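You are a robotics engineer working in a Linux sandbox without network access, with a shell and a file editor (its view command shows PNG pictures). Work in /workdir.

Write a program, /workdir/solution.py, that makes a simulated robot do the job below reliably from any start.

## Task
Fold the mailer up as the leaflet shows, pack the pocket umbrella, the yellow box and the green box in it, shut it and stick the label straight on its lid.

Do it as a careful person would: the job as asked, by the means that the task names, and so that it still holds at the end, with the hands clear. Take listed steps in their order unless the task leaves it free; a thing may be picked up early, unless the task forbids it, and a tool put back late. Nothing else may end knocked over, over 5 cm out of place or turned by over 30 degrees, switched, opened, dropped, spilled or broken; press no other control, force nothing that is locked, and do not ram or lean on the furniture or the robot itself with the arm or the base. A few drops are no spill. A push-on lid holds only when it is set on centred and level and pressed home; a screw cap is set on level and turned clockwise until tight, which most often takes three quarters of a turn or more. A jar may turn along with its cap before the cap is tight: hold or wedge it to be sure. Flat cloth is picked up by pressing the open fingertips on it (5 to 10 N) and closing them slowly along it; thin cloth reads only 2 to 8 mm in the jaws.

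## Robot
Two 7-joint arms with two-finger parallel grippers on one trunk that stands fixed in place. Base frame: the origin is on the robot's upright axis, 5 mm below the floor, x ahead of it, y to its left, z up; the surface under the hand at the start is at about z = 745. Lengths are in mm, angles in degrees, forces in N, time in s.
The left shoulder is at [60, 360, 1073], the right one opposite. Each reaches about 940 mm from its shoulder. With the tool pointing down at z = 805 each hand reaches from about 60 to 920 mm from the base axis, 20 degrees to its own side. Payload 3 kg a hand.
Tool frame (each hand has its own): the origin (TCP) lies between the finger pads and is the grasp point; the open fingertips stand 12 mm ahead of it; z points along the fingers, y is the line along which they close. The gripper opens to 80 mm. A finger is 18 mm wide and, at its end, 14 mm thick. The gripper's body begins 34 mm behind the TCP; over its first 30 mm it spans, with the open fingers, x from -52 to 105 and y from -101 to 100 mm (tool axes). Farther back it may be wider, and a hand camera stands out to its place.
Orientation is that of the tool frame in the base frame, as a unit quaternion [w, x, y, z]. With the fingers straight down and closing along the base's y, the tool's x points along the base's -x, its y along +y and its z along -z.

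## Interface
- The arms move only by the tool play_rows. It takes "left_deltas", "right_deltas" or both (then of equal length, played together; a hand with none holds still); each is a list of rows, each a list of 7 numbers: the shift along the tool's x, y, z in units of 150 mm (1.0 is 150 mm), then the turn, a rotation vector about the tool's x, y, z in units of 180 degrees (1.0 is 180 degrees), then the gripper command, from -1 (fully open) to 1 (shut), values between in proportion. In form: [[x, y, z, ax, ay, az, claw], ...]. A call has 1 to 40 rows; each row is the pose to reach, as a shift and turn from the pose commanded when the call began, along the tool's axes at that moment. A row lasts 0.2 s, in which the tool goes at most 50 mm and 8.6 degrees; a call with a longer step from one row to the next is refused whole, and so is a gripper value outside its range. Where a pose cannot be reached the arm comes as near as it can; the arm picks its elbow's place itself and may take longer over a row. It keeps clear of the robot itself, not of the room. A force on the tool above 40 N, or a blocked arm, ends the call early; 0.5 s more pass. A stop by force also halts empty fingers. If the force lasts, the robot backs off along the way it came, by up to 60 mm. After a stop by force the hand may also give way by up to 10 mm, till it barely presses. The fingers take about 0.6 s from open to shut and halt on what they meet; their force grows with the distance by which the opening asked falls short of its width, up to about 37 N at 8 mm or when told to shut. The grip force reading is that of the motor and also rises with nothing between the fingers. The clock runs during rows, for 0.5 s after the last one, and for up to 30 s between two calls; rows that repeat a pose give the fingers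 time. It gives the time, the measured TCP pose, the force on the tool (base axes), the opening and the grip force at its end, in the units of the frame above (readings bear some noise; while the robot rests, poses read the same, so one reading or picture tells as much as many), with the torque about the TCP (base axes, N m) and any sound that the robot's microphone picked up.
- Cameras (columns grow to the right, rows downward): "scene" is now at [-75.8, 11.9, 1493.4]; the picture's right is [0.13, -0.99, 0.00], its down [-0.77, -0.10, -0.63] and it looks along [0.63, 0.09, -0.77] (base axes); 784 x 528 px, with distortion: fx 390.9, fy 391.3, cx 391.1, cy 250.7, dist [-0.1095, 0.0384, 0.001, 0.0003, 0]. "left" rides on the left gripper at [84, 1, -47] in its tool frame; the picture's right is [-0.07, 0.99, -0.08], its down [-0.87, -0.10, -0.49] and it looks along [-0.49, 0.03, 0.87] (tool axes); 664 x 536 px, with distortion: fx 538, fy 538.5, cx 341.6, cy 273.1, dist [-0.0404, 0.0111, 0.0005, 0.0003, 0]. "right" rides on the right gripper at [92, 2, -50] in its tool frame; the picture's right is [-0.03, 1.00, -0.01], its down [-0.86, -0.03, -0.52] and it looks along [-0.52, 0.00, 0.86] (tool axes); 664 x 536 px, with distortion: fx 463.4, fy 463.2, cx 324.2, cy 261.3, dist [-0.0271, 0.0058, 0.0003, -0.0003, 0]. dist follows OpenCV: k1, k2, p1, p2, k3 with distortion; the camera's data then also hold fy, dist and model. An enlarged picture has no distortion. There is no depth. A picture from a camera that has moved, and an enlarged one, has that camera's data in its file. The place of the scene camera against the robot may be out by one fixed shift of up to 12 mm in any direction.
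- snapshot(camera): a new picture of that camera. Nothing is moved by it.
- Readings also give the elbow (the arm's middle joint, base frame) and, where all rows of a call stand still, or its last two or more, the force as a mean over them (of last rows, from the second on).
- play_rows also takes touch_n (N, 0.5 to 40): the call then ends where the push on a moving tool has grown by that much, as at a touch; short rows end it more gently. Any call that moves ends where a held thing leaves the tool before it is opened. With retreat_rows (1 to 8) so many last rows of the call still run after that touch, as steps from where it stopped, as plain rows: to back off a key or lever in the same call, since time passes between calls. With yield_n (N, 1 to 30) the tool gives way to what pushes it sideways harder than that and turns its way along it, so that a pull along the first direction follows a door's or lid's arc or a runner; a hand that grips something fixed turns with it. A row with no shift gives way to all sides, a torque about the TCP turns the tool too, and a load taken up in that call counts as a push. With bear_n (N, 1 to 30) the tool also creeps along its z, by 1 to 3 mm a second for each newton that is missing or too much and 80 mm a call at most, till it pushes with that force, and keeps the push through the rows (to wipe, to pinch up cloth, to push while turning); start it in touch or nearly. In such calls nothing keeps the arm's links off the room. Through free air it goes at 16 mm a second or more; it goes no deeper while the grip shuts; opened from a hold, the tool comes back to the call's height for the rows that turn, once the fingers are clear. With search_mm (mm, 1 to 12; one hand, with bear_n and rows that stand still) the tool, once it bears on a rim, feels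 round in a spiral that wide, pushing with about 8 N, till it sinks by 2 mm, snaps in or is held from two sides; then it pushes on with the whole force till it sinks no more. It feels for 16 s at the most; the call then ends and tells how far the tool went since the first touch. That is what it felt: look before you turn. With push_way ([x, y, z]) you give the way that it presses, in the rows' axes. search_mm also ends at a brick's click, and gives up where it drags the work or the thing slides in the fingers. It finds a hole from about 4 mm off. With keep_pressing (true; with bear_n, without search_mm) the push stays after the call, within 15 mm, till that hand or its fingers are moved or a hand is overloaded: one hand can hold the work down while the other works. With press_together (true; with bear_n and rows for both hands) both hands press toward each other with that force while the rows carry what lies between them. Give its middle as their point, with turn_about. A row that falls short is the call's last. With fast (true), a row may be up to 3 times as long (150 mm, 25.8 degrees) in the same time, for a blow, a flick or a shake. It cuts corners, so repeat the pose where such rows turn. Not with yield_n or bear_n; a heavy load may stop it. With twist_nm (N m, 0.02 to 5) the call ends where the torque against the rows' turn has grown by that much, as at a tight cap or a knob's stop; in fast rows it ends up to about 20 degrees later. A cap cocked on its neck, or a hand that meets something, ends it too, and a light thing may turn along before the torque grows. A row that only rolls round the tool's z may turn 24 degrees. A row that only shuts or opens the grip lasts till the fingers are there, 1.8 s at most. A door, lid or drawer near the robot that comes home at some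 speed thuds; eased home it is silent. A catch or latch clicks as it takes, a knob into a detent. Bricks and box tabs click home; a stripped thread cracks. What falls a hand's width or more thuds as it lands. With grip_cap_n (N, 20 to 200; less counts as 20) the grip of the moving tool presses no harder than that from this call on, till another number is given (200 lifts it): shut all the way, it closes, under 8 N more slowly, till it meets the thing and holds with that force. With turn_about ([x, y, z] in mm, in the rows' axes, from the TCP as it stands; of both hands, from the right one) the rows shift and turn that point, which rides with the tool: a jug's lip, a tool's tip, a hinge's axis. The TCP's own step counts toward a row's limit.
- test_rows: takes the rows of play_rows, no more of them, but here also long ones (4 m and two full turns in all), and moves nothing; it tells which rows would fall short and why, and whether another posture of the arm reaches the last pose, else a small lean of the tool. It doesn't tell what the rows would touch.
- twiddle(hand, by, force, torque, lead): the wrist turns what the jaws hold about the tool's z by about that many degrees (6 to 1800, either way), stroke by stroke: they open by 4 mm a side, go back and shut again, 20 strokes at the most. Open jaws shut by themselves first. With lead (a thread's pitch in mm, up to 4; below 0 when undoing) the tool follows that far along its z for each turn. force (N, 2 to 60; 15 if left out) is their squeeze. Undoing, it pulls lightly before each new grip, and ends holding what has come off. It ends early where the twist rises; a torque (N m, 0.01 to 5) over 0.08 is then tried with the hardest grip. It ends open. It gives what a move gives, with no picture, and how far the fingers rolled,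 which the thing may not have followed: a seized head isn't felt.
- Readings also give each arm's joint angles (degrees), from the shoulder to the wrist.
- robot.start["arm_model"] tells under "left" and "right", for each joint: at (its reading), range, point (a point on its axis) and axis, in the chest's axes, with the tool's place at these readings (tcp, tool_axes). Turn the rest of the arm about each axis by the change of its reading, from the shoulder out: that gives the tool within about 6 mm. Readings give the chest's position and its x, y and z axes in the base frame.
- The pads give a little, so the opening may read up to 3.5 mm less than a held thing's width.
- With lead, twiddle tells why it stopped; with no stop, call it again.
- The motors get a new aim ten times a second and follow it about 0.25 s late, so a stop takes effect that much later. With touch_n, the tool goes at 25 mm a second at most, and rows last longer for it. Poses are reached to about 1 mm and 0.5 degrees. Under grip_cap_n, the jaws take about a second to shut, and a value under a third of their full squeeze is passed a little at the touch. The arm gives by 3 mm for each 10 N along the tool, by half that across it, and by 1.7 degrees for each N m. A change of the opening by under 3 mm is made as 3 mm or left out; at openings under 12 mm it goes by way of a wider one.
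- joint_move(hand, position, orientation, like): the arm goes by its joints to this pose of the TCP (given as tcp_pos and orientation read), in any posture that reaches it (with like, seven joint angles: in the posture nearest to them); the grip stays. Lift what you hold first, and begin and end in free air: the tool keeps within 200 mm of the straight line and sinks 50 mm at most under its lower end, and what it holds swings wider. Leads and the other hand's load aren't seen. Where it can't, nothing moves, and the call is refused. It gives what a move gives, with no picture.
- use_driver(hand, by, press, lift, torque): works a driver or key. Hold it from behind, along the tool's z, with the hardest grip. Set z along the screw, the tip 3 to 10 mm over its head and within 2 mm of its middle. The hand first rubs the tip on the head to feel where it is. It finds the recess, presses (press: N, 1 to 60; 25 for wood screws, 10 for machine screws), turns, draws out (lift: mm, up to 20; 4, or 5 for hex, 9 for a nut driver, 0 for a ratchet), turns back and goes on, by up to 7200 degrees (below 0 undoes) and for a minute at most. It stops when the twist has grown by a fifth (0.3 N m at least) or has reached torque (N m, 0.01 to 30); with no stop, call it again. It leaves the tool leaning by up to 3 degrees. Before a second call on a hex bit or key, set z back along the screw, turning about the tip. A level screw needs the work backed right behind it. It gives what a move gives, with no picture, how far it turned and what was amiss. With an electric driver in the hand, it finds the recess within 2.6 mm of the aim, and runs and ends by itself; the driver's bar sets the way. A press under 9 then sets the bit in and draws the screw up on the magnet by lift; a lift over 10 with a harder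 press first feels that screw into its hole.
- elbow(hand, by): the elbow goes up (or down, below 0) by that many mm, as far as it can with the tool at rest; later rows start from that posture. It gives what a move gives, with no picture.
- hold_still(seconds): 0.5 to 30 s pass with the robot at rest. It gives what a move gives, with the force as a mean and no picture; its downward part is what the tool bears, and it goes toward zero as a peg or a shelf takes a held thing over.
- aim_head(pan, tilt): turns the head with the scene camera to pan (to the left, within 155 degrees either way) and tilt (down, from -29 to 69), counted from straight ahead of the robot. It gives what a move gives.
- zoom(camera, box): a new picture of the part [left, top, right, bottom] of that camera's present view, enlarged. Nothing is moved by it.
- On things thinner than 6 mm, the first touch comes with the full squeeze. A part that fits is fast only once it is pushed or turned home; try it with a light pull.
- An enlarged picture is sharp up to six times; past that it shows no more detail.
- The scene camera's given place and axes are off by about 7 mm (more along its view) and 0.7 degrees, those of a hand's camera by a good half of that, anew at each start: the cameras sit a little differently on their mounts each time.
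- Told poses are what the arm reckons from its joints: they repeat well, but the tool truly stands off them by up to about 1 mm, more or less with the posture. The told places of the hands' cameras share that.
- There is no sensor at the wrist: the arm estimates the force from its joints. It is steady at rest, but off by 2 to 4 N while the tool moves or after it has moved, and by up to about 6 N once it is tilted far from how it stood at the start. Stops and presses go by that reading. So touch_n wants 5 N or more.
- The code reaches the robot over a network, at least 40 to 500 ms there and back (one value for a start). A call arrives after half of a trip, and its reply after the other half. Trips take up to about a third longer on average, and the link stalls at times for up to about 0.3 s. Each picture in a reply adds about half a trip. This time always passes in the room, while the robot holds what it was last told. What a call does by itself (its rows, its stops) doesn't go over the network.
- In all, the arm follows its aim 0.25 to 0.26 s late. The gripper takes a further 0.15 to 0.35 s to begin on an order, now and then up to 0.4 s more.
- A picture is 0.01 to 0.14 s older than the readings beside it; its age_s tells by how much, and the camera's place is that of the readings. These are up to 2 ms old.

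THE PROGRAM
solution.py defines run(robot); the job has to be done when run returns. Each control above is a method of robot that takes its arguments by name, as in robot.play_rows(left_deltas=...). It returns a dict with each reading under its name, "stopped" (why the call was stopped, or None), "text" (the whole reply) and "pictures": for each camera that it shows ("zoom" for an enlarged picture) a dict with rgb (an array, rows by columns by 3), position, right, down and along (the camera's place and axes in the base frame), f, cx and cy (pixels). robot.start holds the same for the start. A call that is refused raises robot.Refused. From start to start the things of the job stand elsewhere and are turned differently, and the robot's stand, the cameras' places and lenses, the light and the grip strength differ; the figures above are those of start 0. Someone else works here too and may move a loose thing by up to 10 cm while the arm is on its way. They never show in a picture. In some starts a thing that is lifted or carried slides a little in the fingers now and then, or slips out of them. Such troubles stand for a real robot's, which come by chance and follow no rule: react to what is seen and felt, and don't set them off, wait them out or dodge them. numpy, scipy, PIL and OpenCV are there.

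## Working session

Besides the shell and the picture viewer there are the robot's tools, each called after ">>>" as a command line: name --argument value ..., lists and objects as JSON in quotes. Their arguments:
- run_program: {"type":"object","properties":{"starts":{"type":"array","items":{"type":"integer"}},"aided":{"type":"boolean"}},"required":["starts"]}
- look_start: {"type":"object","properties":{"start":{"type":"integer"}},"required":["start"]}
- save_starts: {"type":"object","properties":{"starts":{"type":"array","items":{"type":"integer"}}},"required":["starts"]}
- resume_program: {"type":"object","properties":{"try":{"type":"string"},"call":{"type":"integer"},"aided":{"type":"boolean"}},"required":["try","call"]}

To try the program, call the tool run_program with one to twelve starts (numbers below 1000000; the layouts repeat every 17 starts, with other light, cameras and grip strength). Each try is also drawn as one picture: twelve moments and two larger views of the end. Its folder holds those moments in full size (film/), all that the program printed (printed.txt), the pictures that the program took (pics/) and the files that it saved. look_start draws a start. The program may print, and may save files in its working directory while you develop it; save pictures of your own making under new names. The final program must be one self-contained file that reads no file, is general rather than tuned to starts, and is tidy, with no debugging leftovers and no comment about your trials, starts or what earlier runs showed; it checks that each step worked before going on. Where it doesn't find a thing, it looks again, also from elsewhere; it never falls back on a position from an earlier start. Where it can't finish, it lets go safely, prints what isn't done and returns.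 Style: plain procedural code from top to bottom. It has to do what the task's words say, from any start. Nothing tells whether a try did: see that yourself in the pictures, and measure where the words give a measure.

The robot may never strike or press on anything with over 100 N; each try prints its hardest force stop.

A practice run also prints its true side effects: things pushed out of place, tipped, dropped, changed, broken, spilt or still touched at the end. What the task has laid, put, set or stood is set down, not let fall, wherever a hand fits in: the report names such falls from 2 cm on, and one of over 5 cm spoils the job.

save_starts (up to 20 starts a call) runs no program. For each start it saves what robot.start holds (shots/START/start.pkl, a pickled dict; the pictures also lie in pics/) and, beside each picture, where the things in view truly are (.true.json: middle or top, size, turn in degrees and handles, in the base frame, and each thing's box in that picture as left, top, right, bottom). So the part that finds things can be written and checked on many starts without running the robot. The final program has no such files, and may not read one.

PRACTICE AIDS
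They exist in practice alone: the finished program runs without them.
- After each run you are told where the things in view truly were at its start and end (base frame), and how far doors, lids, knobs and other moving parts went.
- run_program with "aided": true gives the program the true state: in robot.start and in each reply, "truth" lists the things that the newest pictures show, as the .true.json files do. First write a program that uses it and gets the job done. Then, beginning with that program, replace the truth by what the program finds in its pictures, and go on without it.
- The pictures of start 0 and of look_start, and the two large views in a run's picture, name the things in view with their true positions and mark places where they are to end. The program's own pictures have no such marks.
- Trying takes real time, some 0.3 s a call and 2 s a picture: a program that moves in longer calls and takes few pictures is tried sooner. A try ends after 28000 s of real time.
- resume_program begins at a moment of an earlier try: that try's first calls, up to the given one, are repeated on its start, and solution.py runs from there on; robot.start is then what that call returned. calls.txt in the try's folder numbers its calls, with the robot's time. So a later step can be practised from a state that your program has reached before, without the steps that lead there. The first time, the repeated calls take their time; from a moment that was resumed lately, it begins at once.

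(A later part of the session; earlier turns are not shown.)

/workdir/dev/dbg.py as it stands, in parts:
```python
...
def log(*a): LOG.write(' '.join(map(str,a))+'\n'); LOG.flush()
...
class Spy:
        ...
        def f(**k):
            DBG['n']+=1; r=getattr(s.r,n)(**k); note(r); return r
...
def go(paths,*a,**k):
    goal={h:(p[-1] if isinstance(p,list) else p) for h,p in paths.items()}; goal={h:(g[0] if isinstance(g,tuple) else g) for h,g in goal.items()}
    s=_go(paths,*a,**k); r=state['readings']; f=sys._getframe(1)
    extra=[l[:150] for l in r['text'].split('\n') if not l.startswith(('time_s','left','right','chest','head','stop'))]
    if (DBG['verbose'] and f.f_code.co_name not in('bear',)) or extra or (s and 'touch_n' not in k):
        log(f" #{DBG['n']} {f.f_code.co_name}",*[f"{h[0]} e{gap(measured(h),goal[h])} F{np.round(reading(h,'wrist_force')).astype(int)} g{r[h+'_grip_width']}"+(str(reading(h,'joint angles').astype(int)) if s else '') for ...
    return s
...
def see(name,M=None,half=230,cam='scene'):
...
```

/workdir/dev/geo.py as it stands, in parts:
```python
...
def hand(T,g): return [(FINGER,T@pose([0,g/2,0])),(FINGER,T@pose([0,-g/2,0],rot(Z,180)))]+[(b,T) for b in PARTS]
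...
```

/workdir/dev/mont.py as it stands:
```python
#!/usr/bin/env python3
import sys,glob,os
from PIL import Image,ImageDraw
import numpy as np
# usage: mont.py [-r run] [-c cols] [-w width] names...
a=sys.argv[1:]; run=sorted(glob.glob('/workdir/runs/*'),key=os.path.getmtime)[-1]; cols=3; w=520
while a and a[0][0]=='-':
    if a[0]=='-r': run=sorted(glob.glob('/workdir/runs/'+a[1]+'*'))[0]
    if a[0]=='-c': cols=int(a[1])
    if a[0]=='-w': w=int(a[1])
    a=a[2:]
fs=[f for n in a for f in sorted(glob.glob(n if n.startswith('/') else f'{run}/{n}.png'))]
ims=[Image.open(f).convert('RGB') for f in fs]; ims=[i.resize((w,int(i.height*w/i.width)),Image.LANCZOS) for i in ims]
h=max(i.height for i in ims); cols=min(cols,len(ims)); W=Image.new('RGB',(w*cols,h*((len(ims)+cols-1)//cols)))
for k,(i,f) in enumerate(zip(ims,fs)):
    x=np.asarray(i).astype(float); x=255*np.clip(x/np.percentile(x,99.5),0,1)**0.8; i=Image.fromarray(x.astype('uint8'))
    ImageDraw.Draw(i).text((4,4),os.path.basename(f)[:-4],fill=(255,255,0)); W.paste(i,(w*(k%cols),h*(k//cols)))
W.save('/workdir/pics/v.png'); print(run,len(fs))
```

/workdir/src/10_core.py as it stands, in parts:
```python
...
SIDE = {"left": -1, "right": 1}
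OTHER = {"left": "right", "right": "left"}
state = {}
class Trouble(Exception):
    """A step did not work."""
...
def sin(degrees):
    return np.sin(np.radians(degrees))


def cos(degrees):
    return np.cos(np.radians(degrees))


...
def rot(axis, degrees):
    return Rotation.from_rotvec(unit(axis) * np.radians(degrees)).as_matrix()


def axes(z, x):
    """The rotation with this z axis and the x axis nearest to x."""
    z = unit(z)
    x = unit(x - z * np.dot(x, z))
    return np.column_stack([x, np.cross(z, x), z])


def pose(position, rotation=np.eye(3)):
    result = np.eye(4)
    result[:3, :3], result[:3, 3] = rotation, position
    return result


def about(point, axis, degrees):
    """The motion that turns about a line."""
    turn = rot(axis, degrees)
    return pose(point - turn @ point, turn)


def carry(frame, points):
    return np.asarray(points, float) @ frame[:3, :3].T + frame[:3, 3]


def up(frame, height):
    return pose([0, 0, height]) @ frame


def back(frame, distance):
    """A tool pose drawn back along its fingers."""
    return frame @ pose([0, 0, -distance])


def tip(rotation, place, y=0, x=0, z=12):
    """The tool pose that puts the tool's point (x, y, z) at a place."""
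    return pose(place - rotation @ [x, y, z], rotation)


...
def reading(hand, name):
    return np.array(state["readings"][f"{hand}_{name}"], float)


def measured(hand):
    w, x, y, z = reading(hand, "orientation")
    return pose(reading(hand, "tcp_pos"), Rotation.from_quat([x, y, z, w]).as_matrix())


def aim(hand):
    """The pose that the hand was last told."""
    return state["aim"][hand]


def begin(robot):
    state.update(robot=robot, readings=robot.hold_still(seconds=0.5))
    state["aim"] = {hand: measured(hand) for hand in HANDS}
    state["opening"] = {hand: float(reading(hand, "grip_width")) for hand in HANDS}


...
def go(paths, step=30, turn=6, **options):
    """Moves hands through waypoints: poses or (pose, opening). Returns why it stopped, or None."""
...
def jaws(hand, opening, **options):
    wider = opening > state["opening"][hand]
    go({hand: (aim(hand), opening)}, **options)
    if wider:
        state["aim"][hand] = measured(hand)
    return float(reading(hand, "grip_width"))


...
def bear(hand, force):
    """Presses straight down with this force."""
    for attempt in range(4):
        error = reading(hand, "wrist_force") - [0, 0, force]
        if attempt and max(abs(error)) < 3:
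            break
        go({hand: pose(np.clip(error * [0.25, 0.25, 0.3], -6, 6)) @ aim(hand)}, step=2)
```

```bash
cd /workdir; cat >> src/10_core.py <<'E'


def settle(hand):
    """A free hand stands where it was told to."""
    state["aim"][hand] = measured(hand)


def move(hand, path, step=30, turn=6, **options):
    stopped = go({hand: path}, step, turn, **options)
    if stopped:
        raise Trouble(f"the {hand} arm stopped: {stopped}")


def glide(hand, path, step=40):
    """Moves through free air."""
    move(hand, path, step, 8)
    settle(hand)


def leaning(camera, along_x=0, along_y=0):
    """Fingers down, the hand camera toward a heading, the wrist leant toward x and y."""
    lean = np.hypot(along_x, along_y)
    upright = axes(-Z, [cos(camera), sin(camera), 0])
    return rot([-along_y, along_x, 0], lean) @ upright if lean else upright
E
cat > src/50_fold.py <<'E'


# ---------------------------------------------------------------- folding the tray

HALF_DEPTH, HALF_WIDTH, WALL = 61.6, 103.3, 58.0


def at(hand, u, v, w, camera=270, out=0, rear=0):
    """A tool pose on the hand's own side of the mailer, given as for the right side."""
    side = SIDE[hand]
    return state["box"] @ pose([side * u, v, w], leaning(270 + side * (camera - 270), side * out, rear))


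def stroke(hand, keys):
    """Waypoints from rows of u, v, w, camera, out, rear, opening."""
    return [(at(hand, *key[:6]), key[6]) for key in keys]


def rolled(angle):
    """The bottom panel turned up about the back crease."""
    return about([0, HALF_DEPTH, 1.5], -X, angle)


def on_front_wall(hand, front, roll=0):
    """The pinch on the front wall, in the mailer's frame."""
    side = SIDE[hand]
    return (rolled(roll) @ about([0, -HALF_DEPTH, 1.5], -X, front)
            @ pose([side * 75, -HALF_DEPTH - 44, 1.5], axes(Y, side * X)))


def raise_walls():
    box = state["box"]
    ramp = rot(-X, 50) @ axes(Y, -X)
    under = [box @ tip(ramp, carry(rolled(angle), [-75, -120.3, 0]), -20, 0, -6) for angle in range(0, 46, 5)]
    holding = [box @ tip(leaning(270, 0, 35), [45, 102, w], 0, -8) for w in (80, 20, -2)]
    forward = box[:3, 1]
    go({"left": [(pose(60 * Z - 50 * forward) @ under[0], 40), pose(-25 * forward) @ under[0]],
        "right": [(holding[0], 80), holding[1]]})
    settle("left")
    settle("right")
    move("right", holding[2], 4)
    bear("right", 14)
    move("left", under, 10)
    move("left", (box @ on_front_wall("left", 0, 50), 10), 6)
    jaws("left", 0)
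    move("left", [box @ on_front_wall("left", 0, angle) for angle in range(55, 76, 5)], 15)
    see('roll', box)
    glide("right", [back(aim("right"), 50), at("right", 230, 120, 130, 270, 15, 20), at("right", 300, 60, 150, 240, 25)])
    move("left", [box @ on_front_wall("left", 0, angle) for angle in range(80, 126, 5)], 15)
    see('roll', box)
    move("left", [box @ on_front_wall("left", max(0, 55 - angle), angle) for angle in range(120, -1, -5)], 20)
    move("left", [box @ on_front_wall("left", angle) for angle in range(60, 91, 5)])


BACK_EAR = [(150, 66, 26, 180, 42, 5, 80), (153, 56, 28, 180, 42, 5, 64), (154, 30, 41, 183, 39, 1, 59),
            (141, 14, 48, 187, 37, -4, 55), (119, 9, 52, 190, 34, -8, 50), (107, 23, 53, 218, 22, -7, 36),
            (89, 44, 52, 245, 9, -6, 22), (75, 58, 49, 265, 0, -5, 14)]
FRONT_EAR = [(140, -128), (146, -94), (137, -71), (112, -57), (89, -57), (75, -64), (64, -75)]


def fold_ears(hand):
    sweep = stroke(hand, BACK_EAR)
    glide(hand, [(at(hand, 250, 66, 110, 180, 42, 5), 80), at(hand, 200, 66, 34, 180, 42, 5)])
    move(hand, sweep[:1], 12)
    see('be', state["box"])
    move(hand, sweep[1:5], 10)
    see('be', state["box"])
    move(hand, sweep[5:], 10)
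    see('be', state["box"])
    glide(hand, stroke(hand, [(70, 30, 75, 265, 0, -5, 14), (100, 0, 120, 280, 0, 0, 14), (140, -128, 100, 350, 0, 0, 60)]))
    see('be', state["box"])
    move(hand, [at(hand, u, v, 44, 350) for u, v in FRONT_EAR], 12)
    see('fe', state["box"])
    glide(hand, [at(hand, 66, -62, 100, 350), at(hand, 150, -62, 130, 330)])
    see('fe', state["box"])


def tilt_up(holder, angle):
    """The holder's motion that tips the mailer up about the bottom edge on its own side."""
    side = SIDE[holder]
    return state["box"] @ about([side * HALF_WIDTH, 0, 0], side * Y, angle) @ inv(state["box"])


def outer_finger(hand, u, w, lean, opening):
    """The waypoint that puts the front edge of the outer finger's pad at (u, w)."""
    half = opening / 2
    return at(hand, u - half * cos(lean) + 12 * sin(lean), -10, w + half * sin(lean) + 12 * cos(lean), 270, lean), opening


def inner_finger(hand, u, w, lean, opening, thickness=0):
    """The waypoint that puts a front edge of the inner finger at (u, w)."""
    span = opening + thickness
    return outer_finger(hand, u + span * cos(lean), w - span * sin(lean), lean, opening)


def on_door(angle, radius):
    return HALF_WIDTH + radius * cos(angle) + 1.5 * sin(angle), 1.5 + radius * sin(angle) - 1.5 * cos(angle)


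def crease_door(hand):
    holder = OTHER[hand]
    level = aim(holder)
    glide(hand, [outer_finger(hand, 255, 90, 45, 80), outer_finger(hand, 250, 20, 45, 80)])
    move(holder, tilt_up(holder, 8) @ level, 10, 2)
    move(hand, outer_finger(hand, 208, 20, 45, 80), 10)
    see('door', state["box"])
    move(holder, level, 10, 2)
    move(hand, [outer_finger(hand, *on_door(angle, 104), 45, 80) for angle in range(15, 81, 8)], 12)
    see('door', state["box"])
    glide(hand, [outer_finger(hand, *on_door(angle, radius), 45, 80) for angle, radius in ((60, 104), (40, 104), (15, 150))])
    see('door', state["box"])
E
cat > dev/e15.py <<'E'
def run(robot):
    begin(robot)
    state['box']=M=pose([410,-68,747],rot(Z,-90))
    raise_walls(); see('walls',M)
    state['box']=M=pose([440,50,747],rot(Z,-85))
    move('left',M@on_front_wall('left',90),15)
    fold_ears('right'); crease_door('right')
E
sed -i "s/f=sys._getframe(1)/f=sys._getframe(1)\n    while f.f_code.co_name in('move','glide','jaws'): f=f.f_back/; s/if not l.startswith(('time_s','left','right'/if not l.startswith(('time_s','left_','right_'/" dev/dbg.py; dev/mk e15
```

```text
(no output)
```

>>> resume_program --try "029_start14" --call 6 --aided true

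```text
start 14: the program ran to its end; ended at 92 s after 40 calls; force stops 0; side effects: um box front is still touched; picture: runs/033_start14/film.png
truly, at the start (base frame, mm): mailer middle [429.0, -67.0, 748.0], turned -90.0 degrees; pocket umbrella middle [711.0, 260.0, 760.0], turned 83.0 degrees; mailer inside top [433.0, -67.0, 750.0], turned -90.0 degrees; yellow box middle [376.0, -401.0, 758.0], turned 104.0 degrees; green box middle [483.0, 343.0, 759.0], turned 50.0 degrees; label middle [503.0, -400.0, 822.0], turned -118.0 degrees; mailer right back ear middle [519.0, -194.0, 748.0], turned to 0.0 degrees (shut 90.0, open 0.0); label feeder middle [537.0, -418.0, 784.0], turned -118.0 degrees; mailer right inner wall middle [430.0, -264.0, 748.0], turned to 0.0 degrees (shut 90.0, open 0.0); mailer right wall top middle [430.0, -232.0, 748.0], turned to 0.0 degrees (shut 90.0, open 0.0); mailer right lid wing middle [610.0, -180.0, 748.0], turned to 0.0 degrees (shut 90.0, open 0.0); mailer right outer wall middle [430.0, -200.0, 748.0], turned to 0.0 degrees (shut 90.0, open 0.0); mailer back wall middle [520.0, -67.0, 748.0], turned to -0.0 degrees (shut 90.0, open 0.0); mailer right front ear middle [340.0, -195.0, 748.0], turned to -0.0 degrees (shut 90.0, open 0.0); mailer lid middle [609.0, -66.0, 748.0], turned to -0.0 degrees (shut 90.0, open 0.0); mailer left back ear middle [518.0, 60.0, 748.0], turned to 0.0 degrees (shut 90.0, open 0.0)
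truly, at the end (base frame, mm): mailer middle [441.0, 51.0, 748.0], turned -85.0 degrees; pocket umbrella middle [711.0, 260.0, 760.0], turned 83.0 degrees; mailer inside top [445.0, 51.0, 750.0], turned -85.0 degrees; yellow box middle [376.0, -401.0, 758.0], turned 104.0 degrees; green box middle [483.0, 343.0, 759.0], turned 50.0 degrees; label middle [504.0, -401.0, 822.0], turned -118.0 degrees; mailer right inner wall middle [457.0, -129.0, 801.0], turned to 1.3 degrees (shut 90.0, open 0.0); mailer left front ear middle [368.0, 172.0, 776.0], turned to 0.0 degrees (shut 90.0, open 0.0); mailer front wall middle [379.0, 45.0, 777.0], turned to 89.4 degrees (shut 90.0, open 0.0); mailer right wall top middle [454.0, -103.0, 782.0], turned to 1.3 degrees (shut 90.0, open 0.0); mailer left outer wall middle [429.0, 183.0, 749.0], turned to 0.7 degrees (shut 90.0, open 0.0); mailer right outer wall middle [452.0, -76.0, 764.0], turned to 33.7 degrees (shut 90.0, open 0.0); mailer left wall top middle [426.0, 215.0, 749.0], turned to 1.3 degrees (shut 90.0, open 0.0); mailer right front ear middle [415.0, -55.0, 776.0], turned to 84.2 degrees (shut 90.0, open 0.0); mailer left inner wall middle [424.0, 247.0, 750.0], turned to 0.0 degrees (shut 90.0, open 0.0); mailer right back ear middle [507.0, -46.0, 787.0], turned to 85.3 degrees (shut 90.0, open 0.0)
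truly, parts that move: mailer right back ear turns from 90 (shut) to 0 (open) degrees: 0 at the start, 0 to 160.5 on the way, 85.3 at the end; mailer right inner wall turns from 90 (shut) to 0 (open) degrees: 0 at the start, 0 to 6.5 on the way, 1.3 at the end; mailer right wall top turns from 90 (shut) to 0 (open) degrees: 0 at the start, 0 to 7.3 on the way, 1.3 at the end; mailer right lid wing turns from 90 (shut) to 0 (open) degrees: 0 at the start, 0 to 0.2 on the way, 0.2 at the end; mailer right outer wall turns from 90 (shut) to 0 (open) degrees: 0 at the start, 0 to 72.5 on the way, 33.7 at the end; mailer back wall turns from 90 (shut) to 0 (open) degrees: -0 at the start, -0.1 to 124.9 on the way, 50.7 at the end; mailer right front ear turns from 90 (shut) to 0 (open) degrees: -0 at the start, -0 to 157.4 on the way, 84.2 at the end; mailer lid turns from 90 (shut) to 0 (open) degrees: -0 at the start, -1 to 2.8 on the way, -0.8 at the end
```

```bash
cd /workdir; dev/lg; dev/mont.py -c 4 -w 390 '[0-9]*'
```

```text
/workdir/runs/033_start14
 #2 raise_walls l e[3.2 0.4] F[ 0 -1 -2] g41.0 r e[1.  0.1] F[-1 -1 -2] g79.8  ["left hand out of reach, approached as far as the arm can: row 20 (row 20: the arm would meet the robot's body; short by 4.0 mm and 0.0 degrees)", "left joints allow a turn about t
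 #3 raise_walls r e[5.1 0.2] F[-5 -3 14] g79.8  ["right joints allow a turn about the tool's z of: [130.0, -270.0]"]
 #4 bear r e[5.5 0.2] F[-3 -3 13] g79.8  ["right joints allow a turn about the tool's z of: [130.0, -270.0]"]
 #5 bear r e[6.1 0.5] F[ 0  0 12] g79.8  ["right joints allow a turn about the tool's z of: [130.0, -270.0]"]
 #6 raise_walls l e[0.6 0.2] F[-2  0 -2] g41.2  ["left joints allow a turn about the tool's z of: [250.0, -70.0]"]
 #7 raise_walls l e[0.4 0.3] F[ 0 -2 -3] g10.4  ["left joints allow a turn about the tool's z of: [250.0, -70.0]"]
 #8 raise_walls l e[0.5 0.4] F[ 0 -1 -2] g2.8  ["left joints allow a turn about the tool's z of: [250.0, -70.0]"]
 #9 raise_walls l e[1.1 0.2] F[-2 -3 -2] g2.8  ["left joints allow a turn about the tool's z of: [0.0, -120.0]"]
#11 pic 01roll b=74 [([456.0, -68.0, 808.0], -90.0, 74)]
 #12 raise_walls r e[0.6 0.4] F[ 0  0 -1] g79.8  ["right joints allow a turn about the tool's z of: [120.0, -200.0]"]
 #13 raise_walls l e[1.  0.5] F[2 0 1] g2.8  ["left joints allow a turn about the tool's z of: [180.0, -190.0]"]
#14 pic 02roll  [([506.0, -67.0, 799.0], -90.0, 125)]
 #15 raise_walls l e[1.  0.2] F[ 0 -1  0] g2.9  ["left joints allow a turn about the tool's z of: [270.0, -60.0]"]
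 #16 raise_walls l e[1.6 0.2] F[-1  0  1] g2.8  ["left joints allow a turn about the tool's z of: [220.0, -200.0]"]
#17 pic 03walls b=54 f=89 [([410.0, -67.0, 748.0], -90.0, 0)]
 #18 run l e[1.3 0.4] F[1 0 1] g2.8  ["left joints allow a turn about the tool's z of: [210.0, -210.0]"]
 #19 fold_ears r e[0.7 0.3] F[-3 -2  0] g79.8  ["right joints allow a turn about the tool's z of: [80.0, -340.0]"]
 #20 fold_ears r e[0.4 0.4] F[-2 -3  0] g79.8  ["right joints allow a turn about the tool's z of: [70.0, -340.0]"]
#21 pic 04be f=89 [([440.0, 51.0, 748.0], -85.0, 0)]
 #22 fold_ears r e[0.7 0.5] F[ 0 -3 -2] g50.2  ["right joints allow a turn about the tool's z of: [100.0, -220.0]"]
#23 pic 05be f=90 beR=89 [([440.0, 51.0, 748.0], -85.0, 0)]
 #24 fold_ears r e[0.8 0.2] F[-1 -1  0] g13.6  ["right joints allow a turn about the tool's z of: [50.0, -290.0]"]
#25 pic 06be b=51 f=89 beR=160 [([441.0, 51.0, 748.0], -85.0, 0)]
 #26 fold_ears r e[0.9 0.2] F[ 1 -1 -1] g59.8  ["right joints allow a turn about the tool's z of: [160.0, -160.0]"]
#27 pic 07be b=51 f=90 [([440.0, 51.0, 748.0], -85.0, 0)]
 #28 fold_ears r e[0.6 0.2] F[ 1 -2 -2] g59.8  ["right joints allow a turn about the tool's z of: [190.0, -220.0]"]
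#29 pic 08fe f=90 beR=85 feR=157 [([440.0, 51.0, 748.0], -85.0, 0)]
 #30 fold_ears r e[0.4 0.2] F[ 0  1 -2] g59.8  ["right joints allow a turn about the tool's z of: [140.0, -180.0]"]
#31 pic 09fe f=90 feR=84 [([440.0, 51.0, 748.0], -85.0, 0)]
 #32 crease_door r e[0.7 0.3] F[-1 -3 -1] g77.8  ["right joints allow a turn about the tool's z of: [180.0, -140.0]"]
 #33 crease_door l e[3.1 0.7] F[ 1 -1  3] g2.8  ["left joints allow a turn about the tool's z of: [210.0, -210.0]"]
 #34 crease_door r e[0.7 0.1] F[-2 -4 -1] g77.8  ["right joints allow a turn about the tool's z of: [180.0, -140.0]"]
#35 pic 10door f=90 H1L=2 H2L=2 beR=85 feR=84 [([440.0, 54.0, 759.0], -85.0, 5)]
 #36 crease_door l e[1.3 0.8] F[0 4 2] g2.8  ["left joints allow a turn about the tool's z of: [210.0, -210.0]"]
 #37 crease_door r e[0.7 0.2] F[-1 -4 -1] g77.8  ["right joints allow a turn about the tool's z of: [160.0, -160.0]"]
#38 pic 11door f=89 beR=85 feR=88 H3R=6 H1R=72 H2R=7 [([441.0, 52.0, 748.0], -85.0, 0)]
 #39 crease_door r e[1.1 0.1] F[-1 -1  0] g77.8  ["right joints allow a turn about the tool's z of: [180.0, -140.0]"]
#40 pic 12door f=89 beR=85 feR=84 H1R=34 [([441.0, 51.0, 748.0], -85.0, 0)]
/workdir/runs/033_start14 12
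```

View /workdir/pics/v.png

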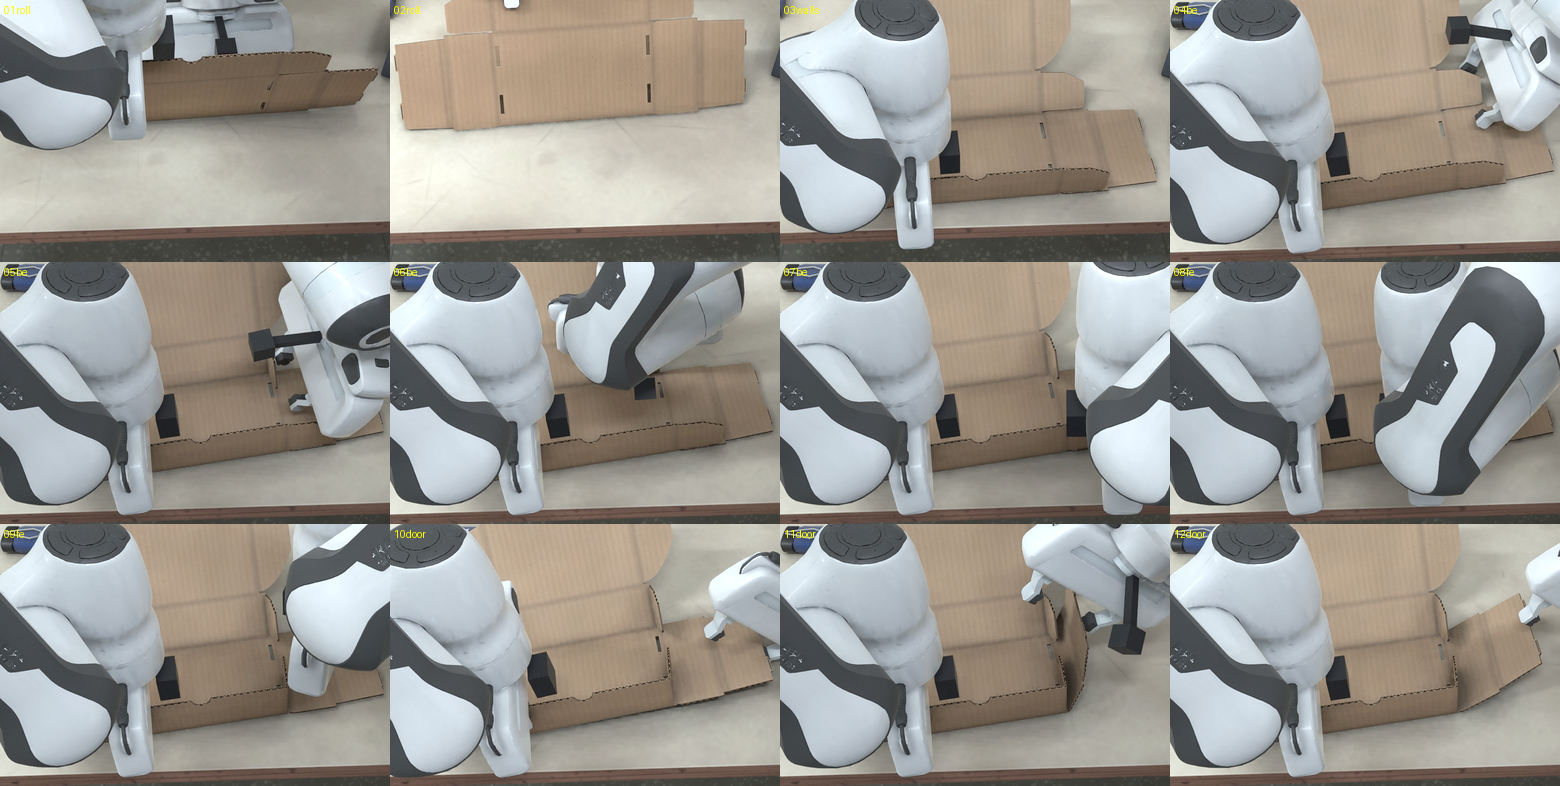

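```bash
cd /workdir; sed -i "s/'time_s','left_','right_'/'time_s','left_','right_','left joints','right joints'/" dev/dbg.py
cat >> src/50_fold.py <<'E'


def take_front_wall(hand):
    """Takes the front wall over from the other hand."""
    other = OTHER[hand]
    grasp = state["box"] @ on_front_wall(hand, 90)
    glide(hand, [at(hand, 240, -30, 160, 290, 25), (at(hand, 85, -HALF_DEPTH, 110, 360), 24)])
    move(hand, [up(grasp, 35), grasp], 15)
    jaws(hand, 0)
    jaws(other, 24)
    glide(other, [up(aim(other), 70), at(other, 200, -40, 140, 290, 20)])


def hold_ears(hand):
    """Straddles both ears of one side, so that the palm draws the two walls upright."""
    glide(hand, stroke(hand, [(106, 20, 130, 270, 0, 0, 36), (106, 40, 60, 270, 0, 0, 36)]))
    move(hand, stroke(hand, [(104, 40, 42, 270, 0, 0, 14), (102, 34, 34, 270, 0, 0, 14), (101, 19, 27, 270, 0, 0, 14),
                             (101, 8, 21, 270, 0, 0, 14), (101, 0, 17, 270, 0, 0, 14)]), 5)
    see('straddle', state["box"])
    jaws(hand, 0)
    see('straddle', state["box"])


def roll_side(hand):
    box = state["box"]
    glide(hand, [inner_finger(hand, 235, 130, 48, 46, 12), inner_finger(hand, 225, 62, 48, 46, 12)])
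    move(hand, [inner_finger(hand, 190, 60, 48, 46, 12)]
         + [inner_finger(hand, *on_door(angle, 102), 48, 46, 12) for angle in range(40, 91, 10)], 10)
    see('roll', box)
    move(hand, [inner_finger(hand, 90, 101, 48, 46, 12), inner_finger(hand, 76, 94, 48, 46, 12),
                inner_finger(hand, 68, 81, 40, 48, 0), inner_finger(hand, 62, 61, 25, 48, 0)], 6, 3)
    see('roll', box)
    move(hand, [outer_finger(hand, 106, 32, 15, 42), outer_finger(hand, 106, 21, 8, 30)], 5, 2)
    see('roll', box)
    move(hand, [outer_finger(hand, 106, 18, 4, 20), outer_finger(hand, 106, 17, 0, 14)], 5, 1)
    see('roll', box)
    jaws(hand, 0)
    see('roll', box)
E
cat > dev/e16.py <<'E'
def run(robot):
    begin(robot)
    state['box']=M=pose([440,50,747],rot(Z,-85))
    take_front_wall('right'); fold_ears('left'); hold_ears('left')
    jaws('right',24); glide('right',[up(aim('right'),80),at('right',230,-30,160,290,25)]); see('free',M)
    roll_side('right'); jaws('right',30); see('done',M)
E
sed -i "/see('be'/d; /see('door'/d" src/50_fold.py; dev/mk e16; tail -1 runs/033_start14/calls.txt
```

```text
46 91.4 s zoom
```

>>> resume_program --try "033_start14" --call 46 --aided true

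```text
start 14: the program crashed; ended at 150 s after 25 calls; force stops 1, the hardest at 73 N; side effects: um box left back ear is still touched; um label is still touched; picture: runs/034_start14/film.png
truly, at the start (base frame, mm): mailer middle [429.0, -67.0, 748.0], turned -90.0 degrees; pocket umbrella middle [711.0, 260.0, 760.0], turned 83.0 degrees; mailer inside top [433.0, -67.0, 750.0], turned -90.0 degrees; yellow box middle [376.0, -401.0, 758.0], turned 104.0 degrees; green box middle [483.0, 343.0, 759.0], turned 50.0 degrees; label middle [503.0, -400.0, 822.0], turned -118.0 degrees; mailer right back ear middle [519.0, -194.0, 748.0], turned to 0.0 degrees (shut 90.0, open 0.0); label feeder middle [537.0, -418.0, 784.0], turned -118.0 degrees; mailer right inner wall middle [430.0, -264.0, 748.0], turned to 0.0 degrees (shut 90.0, open 0.0); mailer right wall top middle [430.0, -232.0, 748.0], turned to 0.0 degrees (shut 90.0, open 0.0); mailer right lid wing middle [610.0, -180.0, 748.0], turned to 0.0 degrees (shut 90.0, open 0.0); mailer right outer wall middle [430.0, -200.0, 748.0], turned to 0.0 degrees (shut 90.0, open 0.0); mailer back wall middle [520.0, -67.0, 748.0], turned to -0.0 degrees (shut 90.0, open 0.0); mailer right front ear middle [340.0, -195.0, 748.0], turned to -0.0 degrees (shut 90.0, open 0.0); mailer lid middle [609.0, -66.0, 748.0], turned to -0.0 degrees (shut 90.0, open 0.0); mailer left back ear middle [518.0, 60.0, 748.0], turned to 0.0 degrees (shut 90.0, open 0.0)
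truly, at the end (base frame, mm): mailer middle [448.0, 47.0, 748.0], turned -78.0 degrees; mailer inside top [452.0, 48.0, 750.0], turned -78.0 degrees; yellow box middle [376.0, -401.0, 758.0], turned 104.0 degrees; green box middle [483.0, 343.0, 759.0], turned 50.0 degrees; label middle [505.0, -401.0, 819.0], turned -118.0 degrees; mailer left outer wall middle [421.0, 177.0, 749.0], turned to 0.6 degrees (shut 90.0, open 0.0); mailer left back ear middle [467.0, 155.0, 781.0], turned to 85.6 degrees (shut 90.0, open 0.0); mailer left wall top middle [415.0, 208.0, 749.0], turned to 1.1 degrees (shut 90.0, open 0.0); mailer left front ear middle [371.0, 136.0, 787.0], turned to 84.9 degrees (shut 90.0, open 0.0); mailer right inner wall middle [484.0, -131.0, 799.0], turned to 1.2 degrees (shut 90.0, open 0.0); mailer left inner wall middle [409.0, 239.0, 750.0], turned to 0.0 degrees (shut 90.0, open 0.0); mailer right wall top middle [479.0, -106.0, 781.0], turned to 1.2 degrees (shut 90.0, open 0.0); mailer back wall middle [514.0, 60.0, 777.0], turned to 78.3 degrees (shut 90.0, open 0.0); mailer left lid wing middle [510.0, 175.0, 865.0], turned to 0.2 degrees (shut 90.0, open 0.0); mailer right outer wall middle [474.0, -79.0, 764.0], turned to 31.9 degrees (shut 90.0, open 0.0); mailer front wall middle [370.0, 31.0, 771.0], turned to 51.8 degrees (shut 90.0, open 0.0)
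truly, parts that move: mailer right back ear turns from 90 (shut) to 0 (open) degrees: 0 at the start, 0 to 160.5 on the way, 85.3 at the end; mailer right inner wall turns from 90 (shut) to 0 (open) degrees: 0 at the start, 0 to 6.5 on the way, 1.2 at the end; mailer right wall top turns from 90 (shut) to 0 (open) degrees: 0 at the start, 0 to 7.3 on the way, 1.2 at the end; mailer right lid wing turns from 90 (shut) to 0 (open) degrees: 0 at the start, 0 to 0.2 on the way, 0.2 at the end; mailer right outer wall turns from 90 (shut) to 0 (open) degrees: 0 at the start, 0 to 72.5 on the way, 31.9 at the end; mailer back wall turns from 90 (shut) to 0 (open) degrees: -0 at the start, -0.1 to 124.9 on the way, 78.3 at the end; mailer right front ear turns from 90 (shut) to 0 (open) degrees: -0 at the start, -0 to 157.4 on the way, 83.8 at the end; mailer lid turns from 90 (shut) to 0 (open) degrees: -0 at the start, -1 to 2.8 on the way, -0.4 at the end
Traceback (most recent call last):
  File "solution.py", line 408, in run
    roll_side('right'); jaws('right',30); see('done',M)
    ~~~~~~~~~^^^^^^^^^
  File "solution.py", line 335, in roll_side
    glide(hand, [inner_finger(hand, 235, 130, 48, 46, 12), inner_finger(hand, 225, 62, 48, 46, 12)])
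    ~~~~~^^^^^^^^^^^^^^^^^^^^^^^^^^^^^^^^^^^^^^^^^^^^^^^^^^^^^^^^^^^^^^^^^^^^^^^^^^^^^^^^^^^^^^^^^^^
  File "solution.py", line 197, in glide
    move(hand, path, step, 8)
    ~~~~^^^^^^^^^^^^^^^^^^^^^
  File "solution.py", line 192, in move
    raise Trouble(f"the {hand} arm stopped: {stopped}")
<run_path>.Trouble: the right arm stopped: stopped in row 7 (right hand): the force on the tool passed its limit at 73 N (the readings are from after the stop); the commanded pose is now the measured one
```

```bash
cd /workdir; dev/lg; dev/mont.py -c 4 -w 390 '[0-9]*'
```

```text
/workdir/runs/034_start14
 #2 take_front_wall r e[0.3 0.1] F[ 0  0 -1] g23.8  
 #3 take_front_wall r e[0.7 0.2] F[ 0  0 -1] g23.8  
 #4 take_front_wall r e[0.7 0.1] F[ 1  0 -1] g2.8  
 #5 take_front_wall l e[0.8 0.1] F[ 0  0 -2] g23.8  
 #6 take_front_wall l e[1.1 0.4] F[1 0 0] g23.8  
 #7 fold_ears l e[0.3 0.3] F[ 1 -1  0] g79.6  
 #8 fold_ears l e[0.6 0.3] F[ 0 -1 -2] g79.6  
 #9 fold_ears l e[0.8 0.4] F[ 1  0 -2] g49.0  
 #10 fold_ears l e[1.1 0.3] F[0 1 0] g13.3  
 #11 fold_ears l e[1.6 0.3] F[ 0  1 -2] g59.8  
 #12 fold_ears l e[1.1 0.6] F[ 1  1 -1] g59.8  
#14 pic 01fe b=51 f=89 beL=86 beR=85 H1R=32 [([440.0, 51.0, 749.0], -85.0, 0)]
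 #15 fold_ears l e[0.6 0.5] F[2 0 0] g59.8  
#16 pic 02fe f=89 beL=86 feL=85 beR=85 H1R=32 [([440.0, 52.0, 749.0], -85.0, 0)]
 #17 hold_ears l e[0.8 0.2] F[ 0  1 -2] g35.8  
 #18 hold_ears l e[2.3 0.5] F[3 1 4] g13.8  
#19 pic 03straddle b=79 f=89 beL=87 feL=85 beR=85 H1R=32 [([439.0, 52.0, 748.0], -84.0, 0)]
 #20 hold_ears l e[2.5 0.5] F[3 2 5] g2.8  
#21 pic 04straddle b=78 f=89 beL=92 feL=91 beR=85 H1R=32 [([439.0, 52.0, 748.0], -84.0, 0)]
 #22 run r e[1.3 0.3] F[ 0 -1 -1] g23.9  
 #23 run r e[1.7 0.3] F[ 0  0 -1] g23.9  
#24 pic 05free b=78 f=52 beL=86 feL=85 [([448.0, 47.0, 748.0], -79.0, 0)]
 #25 roll_side r e[1.4 2.1] F[-3 -4  0] g45.8[ 34  22 -25 143  84  55 -69] stopped in row 7 (right hand): the force on the tool passed its limit at 73 N (t 
/workdir/runs/034_start14 5
```

View /workdir/pics/v.png

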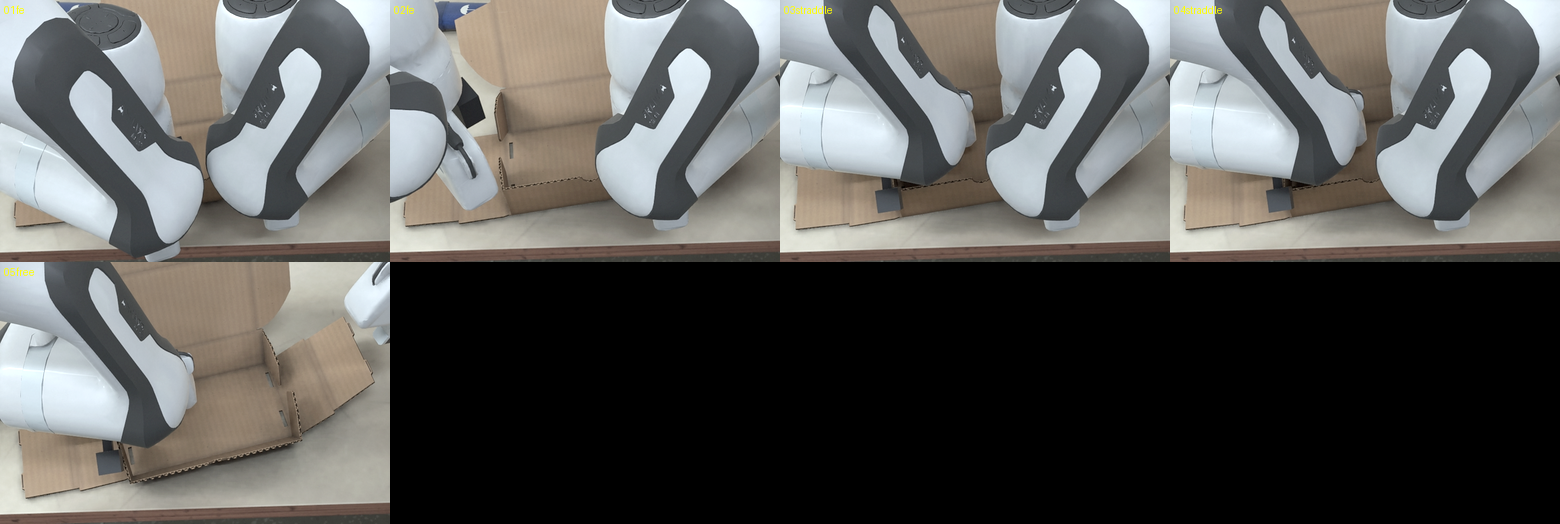

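```bash
cd /workdir; python3 - <<'E'
s=open('src/50_fold.py').read()
s=s.replace("""(101, 8, 21, 270, 0, 0, 14), (101, 0, 17, 270, 0, 0, 14)]), 5)
""","""(101, 8, 20, 270, 0, 0, 14), (101, -1, 15, 270, 0, 0, 14), (101, -1, 9, 270, 0, 0, 14)]), 4)
""")
s=s.replace("""[inner_finger(hand, 235, 130, 48, 46, 12), inner_finger(hand, 225, 62, 48, 46, 12)])
    move(hand, [inner_finger(hand, 190, 60, 48, 46, 12)]
         + [inner_finger(hand, *on_door(angle, 102), 48, 46, 12) for angle in range(40, 91, 10)], 10)""","""[inner_finger(hand, 222, 130, 38, 46, 12), inner_finger(hand, 218, 58, 38, 46, 12)])
    move(hand, [inner_finger(hand, 190, 58, 38, 46, 12)]
         + [inner_finger(hand, *on_door(angle, 102), min(angle, 48), 46, 12) for angle in range(40, 91, 10)], 10)""")
s=s.replace("    see('fe', state[\"box\"])\n","")
open('src/50_fold.py','w').write(s)
E
cat > dev/e16.py <<'E'
def run(robot):
    begin(robot)
    state['box']=M=pose([440,90,747],rot(Z,-85))
    go({'right':M@on_front_wall('right',90),'left':at('left',150,-62,130,330)},15)
    hold_ears('left'); see('cam',cam='left')
    jaws('right',24); glide('right',[up(aim('right'),80),at('right',230,-30,160,290,25)]); see('free',M)
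    roll_side('right'); jaws('right',30); see('done',M)
E
cat >> dev/dbg.py <<'E'
def guard(f):
    def run(robot):
        try: f(robot)
        except Exception as e:
            import traceback; log('EXC',repr(e)[:300],[(t.name,t.lineno) for t in traceback.extract_tb(e.__traceback__)[1:]])
    return run
E
sed -i 's/> solution.py;/> solution.py; echo "run=guard(run)" >> solution.py;/' dev/mk; dev/mk e16; sed -n 60,64p runs/034_start14/calls.txt
```

```text
60 128.9 s zoom
61 131.2 s play_rows
62 131.5 s zoom
63 134.8 s play_rows
64 139.0 s play_rows
```

>>> resume_program --try "034_start14" --call 62 --aided true

```text
start 14: the program ran to its end; ended at 175 s after 25 calls; force stops 1, the hardest at 41 N; side effects: um box left front ear is still touched; um box left back ear is still touched; um box right inner is still touched; um box left side is still touched; picture: runs/035_start14/film.png
truly, at the start (base frame, mm): mailer middle [429.0, -67.0, 748.0], turned -90.0 degrees; pocket umbrella middle [711.0, 260.0, 760.0], turned 83.0 degrees; mailer inside top [433.0, -67.0, 750.0], turned -90.0 degrees; yellow box middle [376.0, -401.0, 758.0], turned 104.0 degrees; green box middle [483.0, 343.0, 759.0], turned 50.0 degrees; label middle [503.0, -400.0, 822.0], turned -118.0 degrees; mailer right back ear middle [519.0, -194.0, 748.0], turned to 0.0 degrees (shut 90.0, open 0.0); label feeder middle [537.0, -418.0, 784.0], turned -118.0 degrees; mailer right inner wall middle [430.0, -264.0, 748.0], turned to 0.0 degrees (shut 90.0, open 0.0); mailer right wall top middle [430.0, -232.0, 748.0], turned to 0.0 degrees (shut 90.0, open 0.0); mailer right lid wing middle [610.0, -180.0, 748.0], turned to 0.0 degrees (shut 90.0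, open 0.0); mailer right outer wall middle [430.0, -200.0, 748.0], turned to 0.0 degrees (shut 90.0, open 0.0); mailer back wall middle [520.0, -67.0, 748.0], turned to -0.0 degrees (shut 90.0, open 0.0); mailer right front ear middle [340.0, -195.0, 748.0], turned to -0.0 degrees (shut 90.0, open 0.0); mailer lid middle [609.0, -66.0, 748.0], turned to -0.0 degrees (shut 90.0, open 0.0); mailer left back ear middle [518.0, 60.0, 748.0], turned to 0.0 degrees (shut 90.0, open 0.0)
truly, at the end (base frame, mm): mailer middle [440.0, 89.0, 749.0], turned -84.0 degrees; mailer inside top [444.0, 90.0, 750.0], turned -84.0 degrees; yellow box middle [376.0, -401.0, 758.0], turned 104.0 degrees; green box middle [485.0, 357.0, 759.0], turned 44.0 degrees; label middle [504.0, -401.0, 822.0], turned -118.0 degrees; mailer right outer wall middle [450.0, -14.0, 778.0], turned to 89.3 degrees (shut 90.0, open 0.0); mailer right inner wall middle [449.0, 0.0, 784.0], turned to 111.0 degrees (shut 90.0, open 0.0); mailer right front ear middle [417.0, -14.0, 776.0], turned to 89.5 degrees (shut 90.0, open 0.0); mailer right wall top middle [450.0, -11.0, 809.0], turned to 50.9 degrees (shut 90.0, open 0.0); mailer left outer wall middle [426.0, 221.0, 749.0], turned to -0.2 degrees (shut 90.0, open 0.0); mailer left front ear middle [396.0, 187.0, 776.0], turned to 87.5 degrees (shut 90.0, open 0.0); mailer left wall top middle [423.0, 253.0, 748.0], turned to 0.9 degrees (shut 90.0, open 0.0); mailer left inner wall middle [420.0, 285.0, 749.0], turned to 0.0 degrees (shut 90.0, open 0.0); mailer front wall middle [379.0, 83.0, 777.0], turned to 91.4 degrees (shut 90.0, open 0.0); mailer back wall middle [505.0, 96.0, 777.0], turned to 82.0 degrees (shut 90.0, open 0.0); mailer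 lid middle [518.0, 97.0, 865.0], turned to -0.5 degrees (shut 90.0, open 0.0)
truly, parts that move: mailer right back ear turns from 90 (shut) to 0 (open) degrees: 0 at the start, 0 to 97 on the way, 89.4 at the end; mailer right inner wall turns from 90 (shut) to 0 (open) degrees: 0 at the start, 0 to 121.2 on the way, 111 at the end; mailer right wall top turns from 90 (shut) to 0 (open) degrees: 0 at the start, 0 to 63.5 on the way, 50.9 at the end; mailer right lid wing turns from 90 (shut) to 0 (open) degrees: 0 at the start, 0 to 0.2 on the way, 0.2 at the end; mailer right outer wall turns from 90 (shut) to 0 (open) degrees: 0 at the start, 0 to 90.4 on the way, 89.3 at the end; mailer back wall turns from 90 (shut) to 0 (open) degrees: -0 at the start, -0 to 82 on the way, 82 at the end; mailer right front ear turns from 90 (shut) to 0 (open) degrees: -0 at the start, -0 to 90 on the way, 89.5 at the end; mailer lid turns from 90 (shut) to 0 (open) degrees: -0 at the start, -0.5 to -0 on the way, -0.5 at the end
```

```bash
cd /workdir; dev/lg; dev/mont.py -c 4 -w 390 '[0-9]*'
```

```text
/workdir/runs/035_start14
 #2 run r e[0.8 0.1] F[ 0 -1  1] g2.8 l e[0.4 0.3] F[ 1  0 -1] g59.8  
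 #3 hold_ears l e[0.5 0.4] F[ 1  0 -2] g35.8  
 #4 hold_ears l e[10.3  1.7] F[ 2  4 24] g13.9  
#6 pic 01straddle b=78 f=90 beL=89 feL=87 beR=85 feR=85 H1R=31 [([439.0, 91.0, 748.0], -84.0, 0)]
 #7 hold_ears l e[10.   1.9] F[ 2  3 25] g2.8  
#8 pic 02straddle b=78 f=90 beL=93 feL=92 beR=85 feR=85 H1R=31 [([439.0, 91.0, 748.0], -84.0, 0)]
#9 pic 03cam b=78 f=90 beL=93 feL=92 beR=85 feR=85 H1R=31 [([439.0, 91.0, 748.0], -84.0, 0)]
 #10 run r e[1.  0.5] F[ 1  0 -2] g23.8  
 #11 run r e[0.6 0.6] F[-1 -1 -2] g23.8  
#12 pic 04free b=78 f=90 beL=92 feL=92 [([439.0, 91.0, 748.0], -84.0, 0)]
 #13 roll_side r e[0.4 0.1] F[-2 -2  0] g46.6  
 #14 roll_side r e[0.5 0.2] F[-2 -6 -1] g46.4  
#15 pic 05roll beL=92 feL=92 beR=89 feR=89 H3R=4 H1R=87 H2R=4 [([439.0, 91.0, 748.0], -84.0, 0)]
 #16 roll_side r e[1.  0.4] F[ 1 -4  2] g49.2  
#17 pic 06roll f=90 beL=92 feL=92 beR=97 feR=90 H3R=28 H1R=90 H2R=64 [([439.0, 91.0, 748.0], -85.0, 0)]
 #18 roll_side r e[6.6 1.9] F[ 0 -5 10] g28.7  
#19 pic 07roll f=90 beL=90 feL=90 beR=89 feR=90 H3R=99 H1R=89 H2R=50 [([439.0, 91.0, 748.0], -84.0, 0)]
 #20 roll_side r e[6.8 3.2] F[ 0 -4  8] g15.1  
#21 pic 08roll f=92 beL=87 feL=87 beR=90 feR=90 H3R=115 H1R=90 H2R=55 [([439.0, 90.0, 748.0], -84.0, 0)]
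 #22 roll_side r e[5.6 2.1] F[-1 -3 -1] g9.0[ 57  27 -12 132  20  19  21] stopped in row 1 (left hand): the force on the tool passed its limit at 41 N (th 
#23 pic 09roll f=92 beL=88 feL=88 beR=90 feR=90 H3R=121 H1R=90 H2R=58 [([439.0, 90.0, 748.0], -84.0, 0)]
 #24 run r e[0.5 0.4] F[ 0  0 -1] g30.1  
#25 pic 10done f=91 beL=87 feL=87 beR=89 feR=90 H3R=111 H1R=89 H2R=51 [([440.0, 89.0, 749.0], -84.0, 0)]
/workdir/runs/035_start14 10
```

View /workdir/pics/v.png

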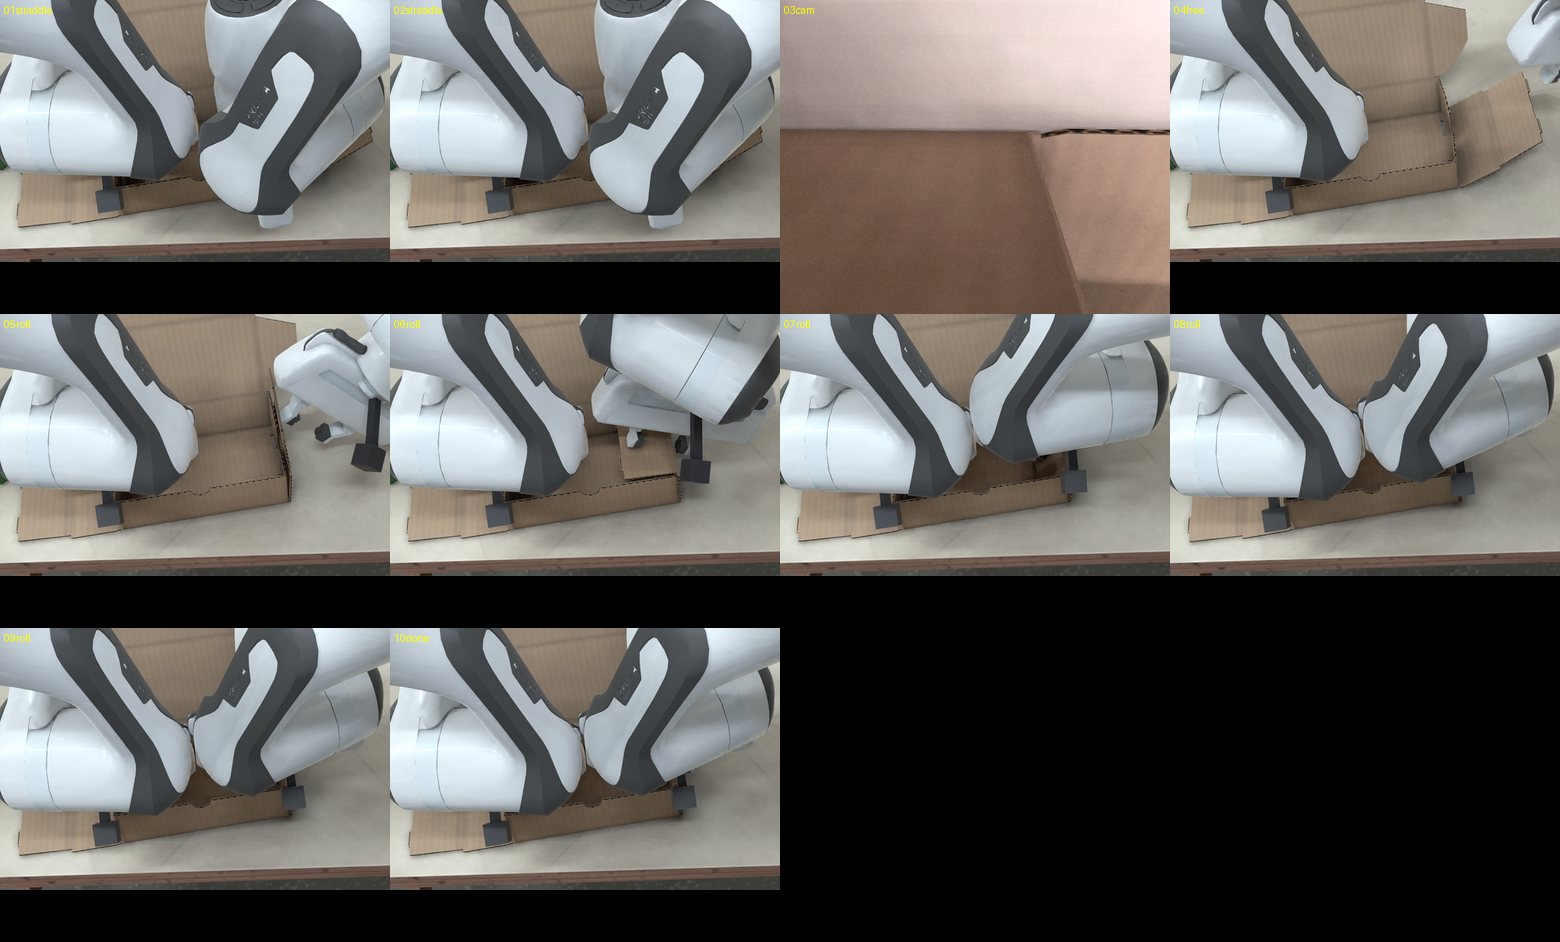

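```bash
cd /workdir; cat > dev/e16.py <<'E'
def run(robot):
    begin(robot); DBG['verbose']=False
    state['box']=M=pose([440,90,747],rot(Z,-85)); h='left'
    go({'right':M@on_front_wall('right',94)})
    glide(h,stroke(h,[(104,40,42,270,0,0,14)]),8)
    for v,w in ((34,34),(26,29),(20,25),(16,21),(14,17),(9,15),(4,14),(0,13)):
        move(h,at(h,101,v,w),3); log(v,w,(inv(M)@measured(h))[:3,3],M[:3,:3].T@reading(h,'wrist_force')); see('s',M)
E
dev/mk e16; sed -n 63,68p runs/035_start14/calls.txt
```

```text
63 132.9 s hold_still
64 134.6 s play_rows
65 137.6 s play_rows
66 142.9 s play_rows
67 143.1 s snapshot
68 143.5 s zoom
```

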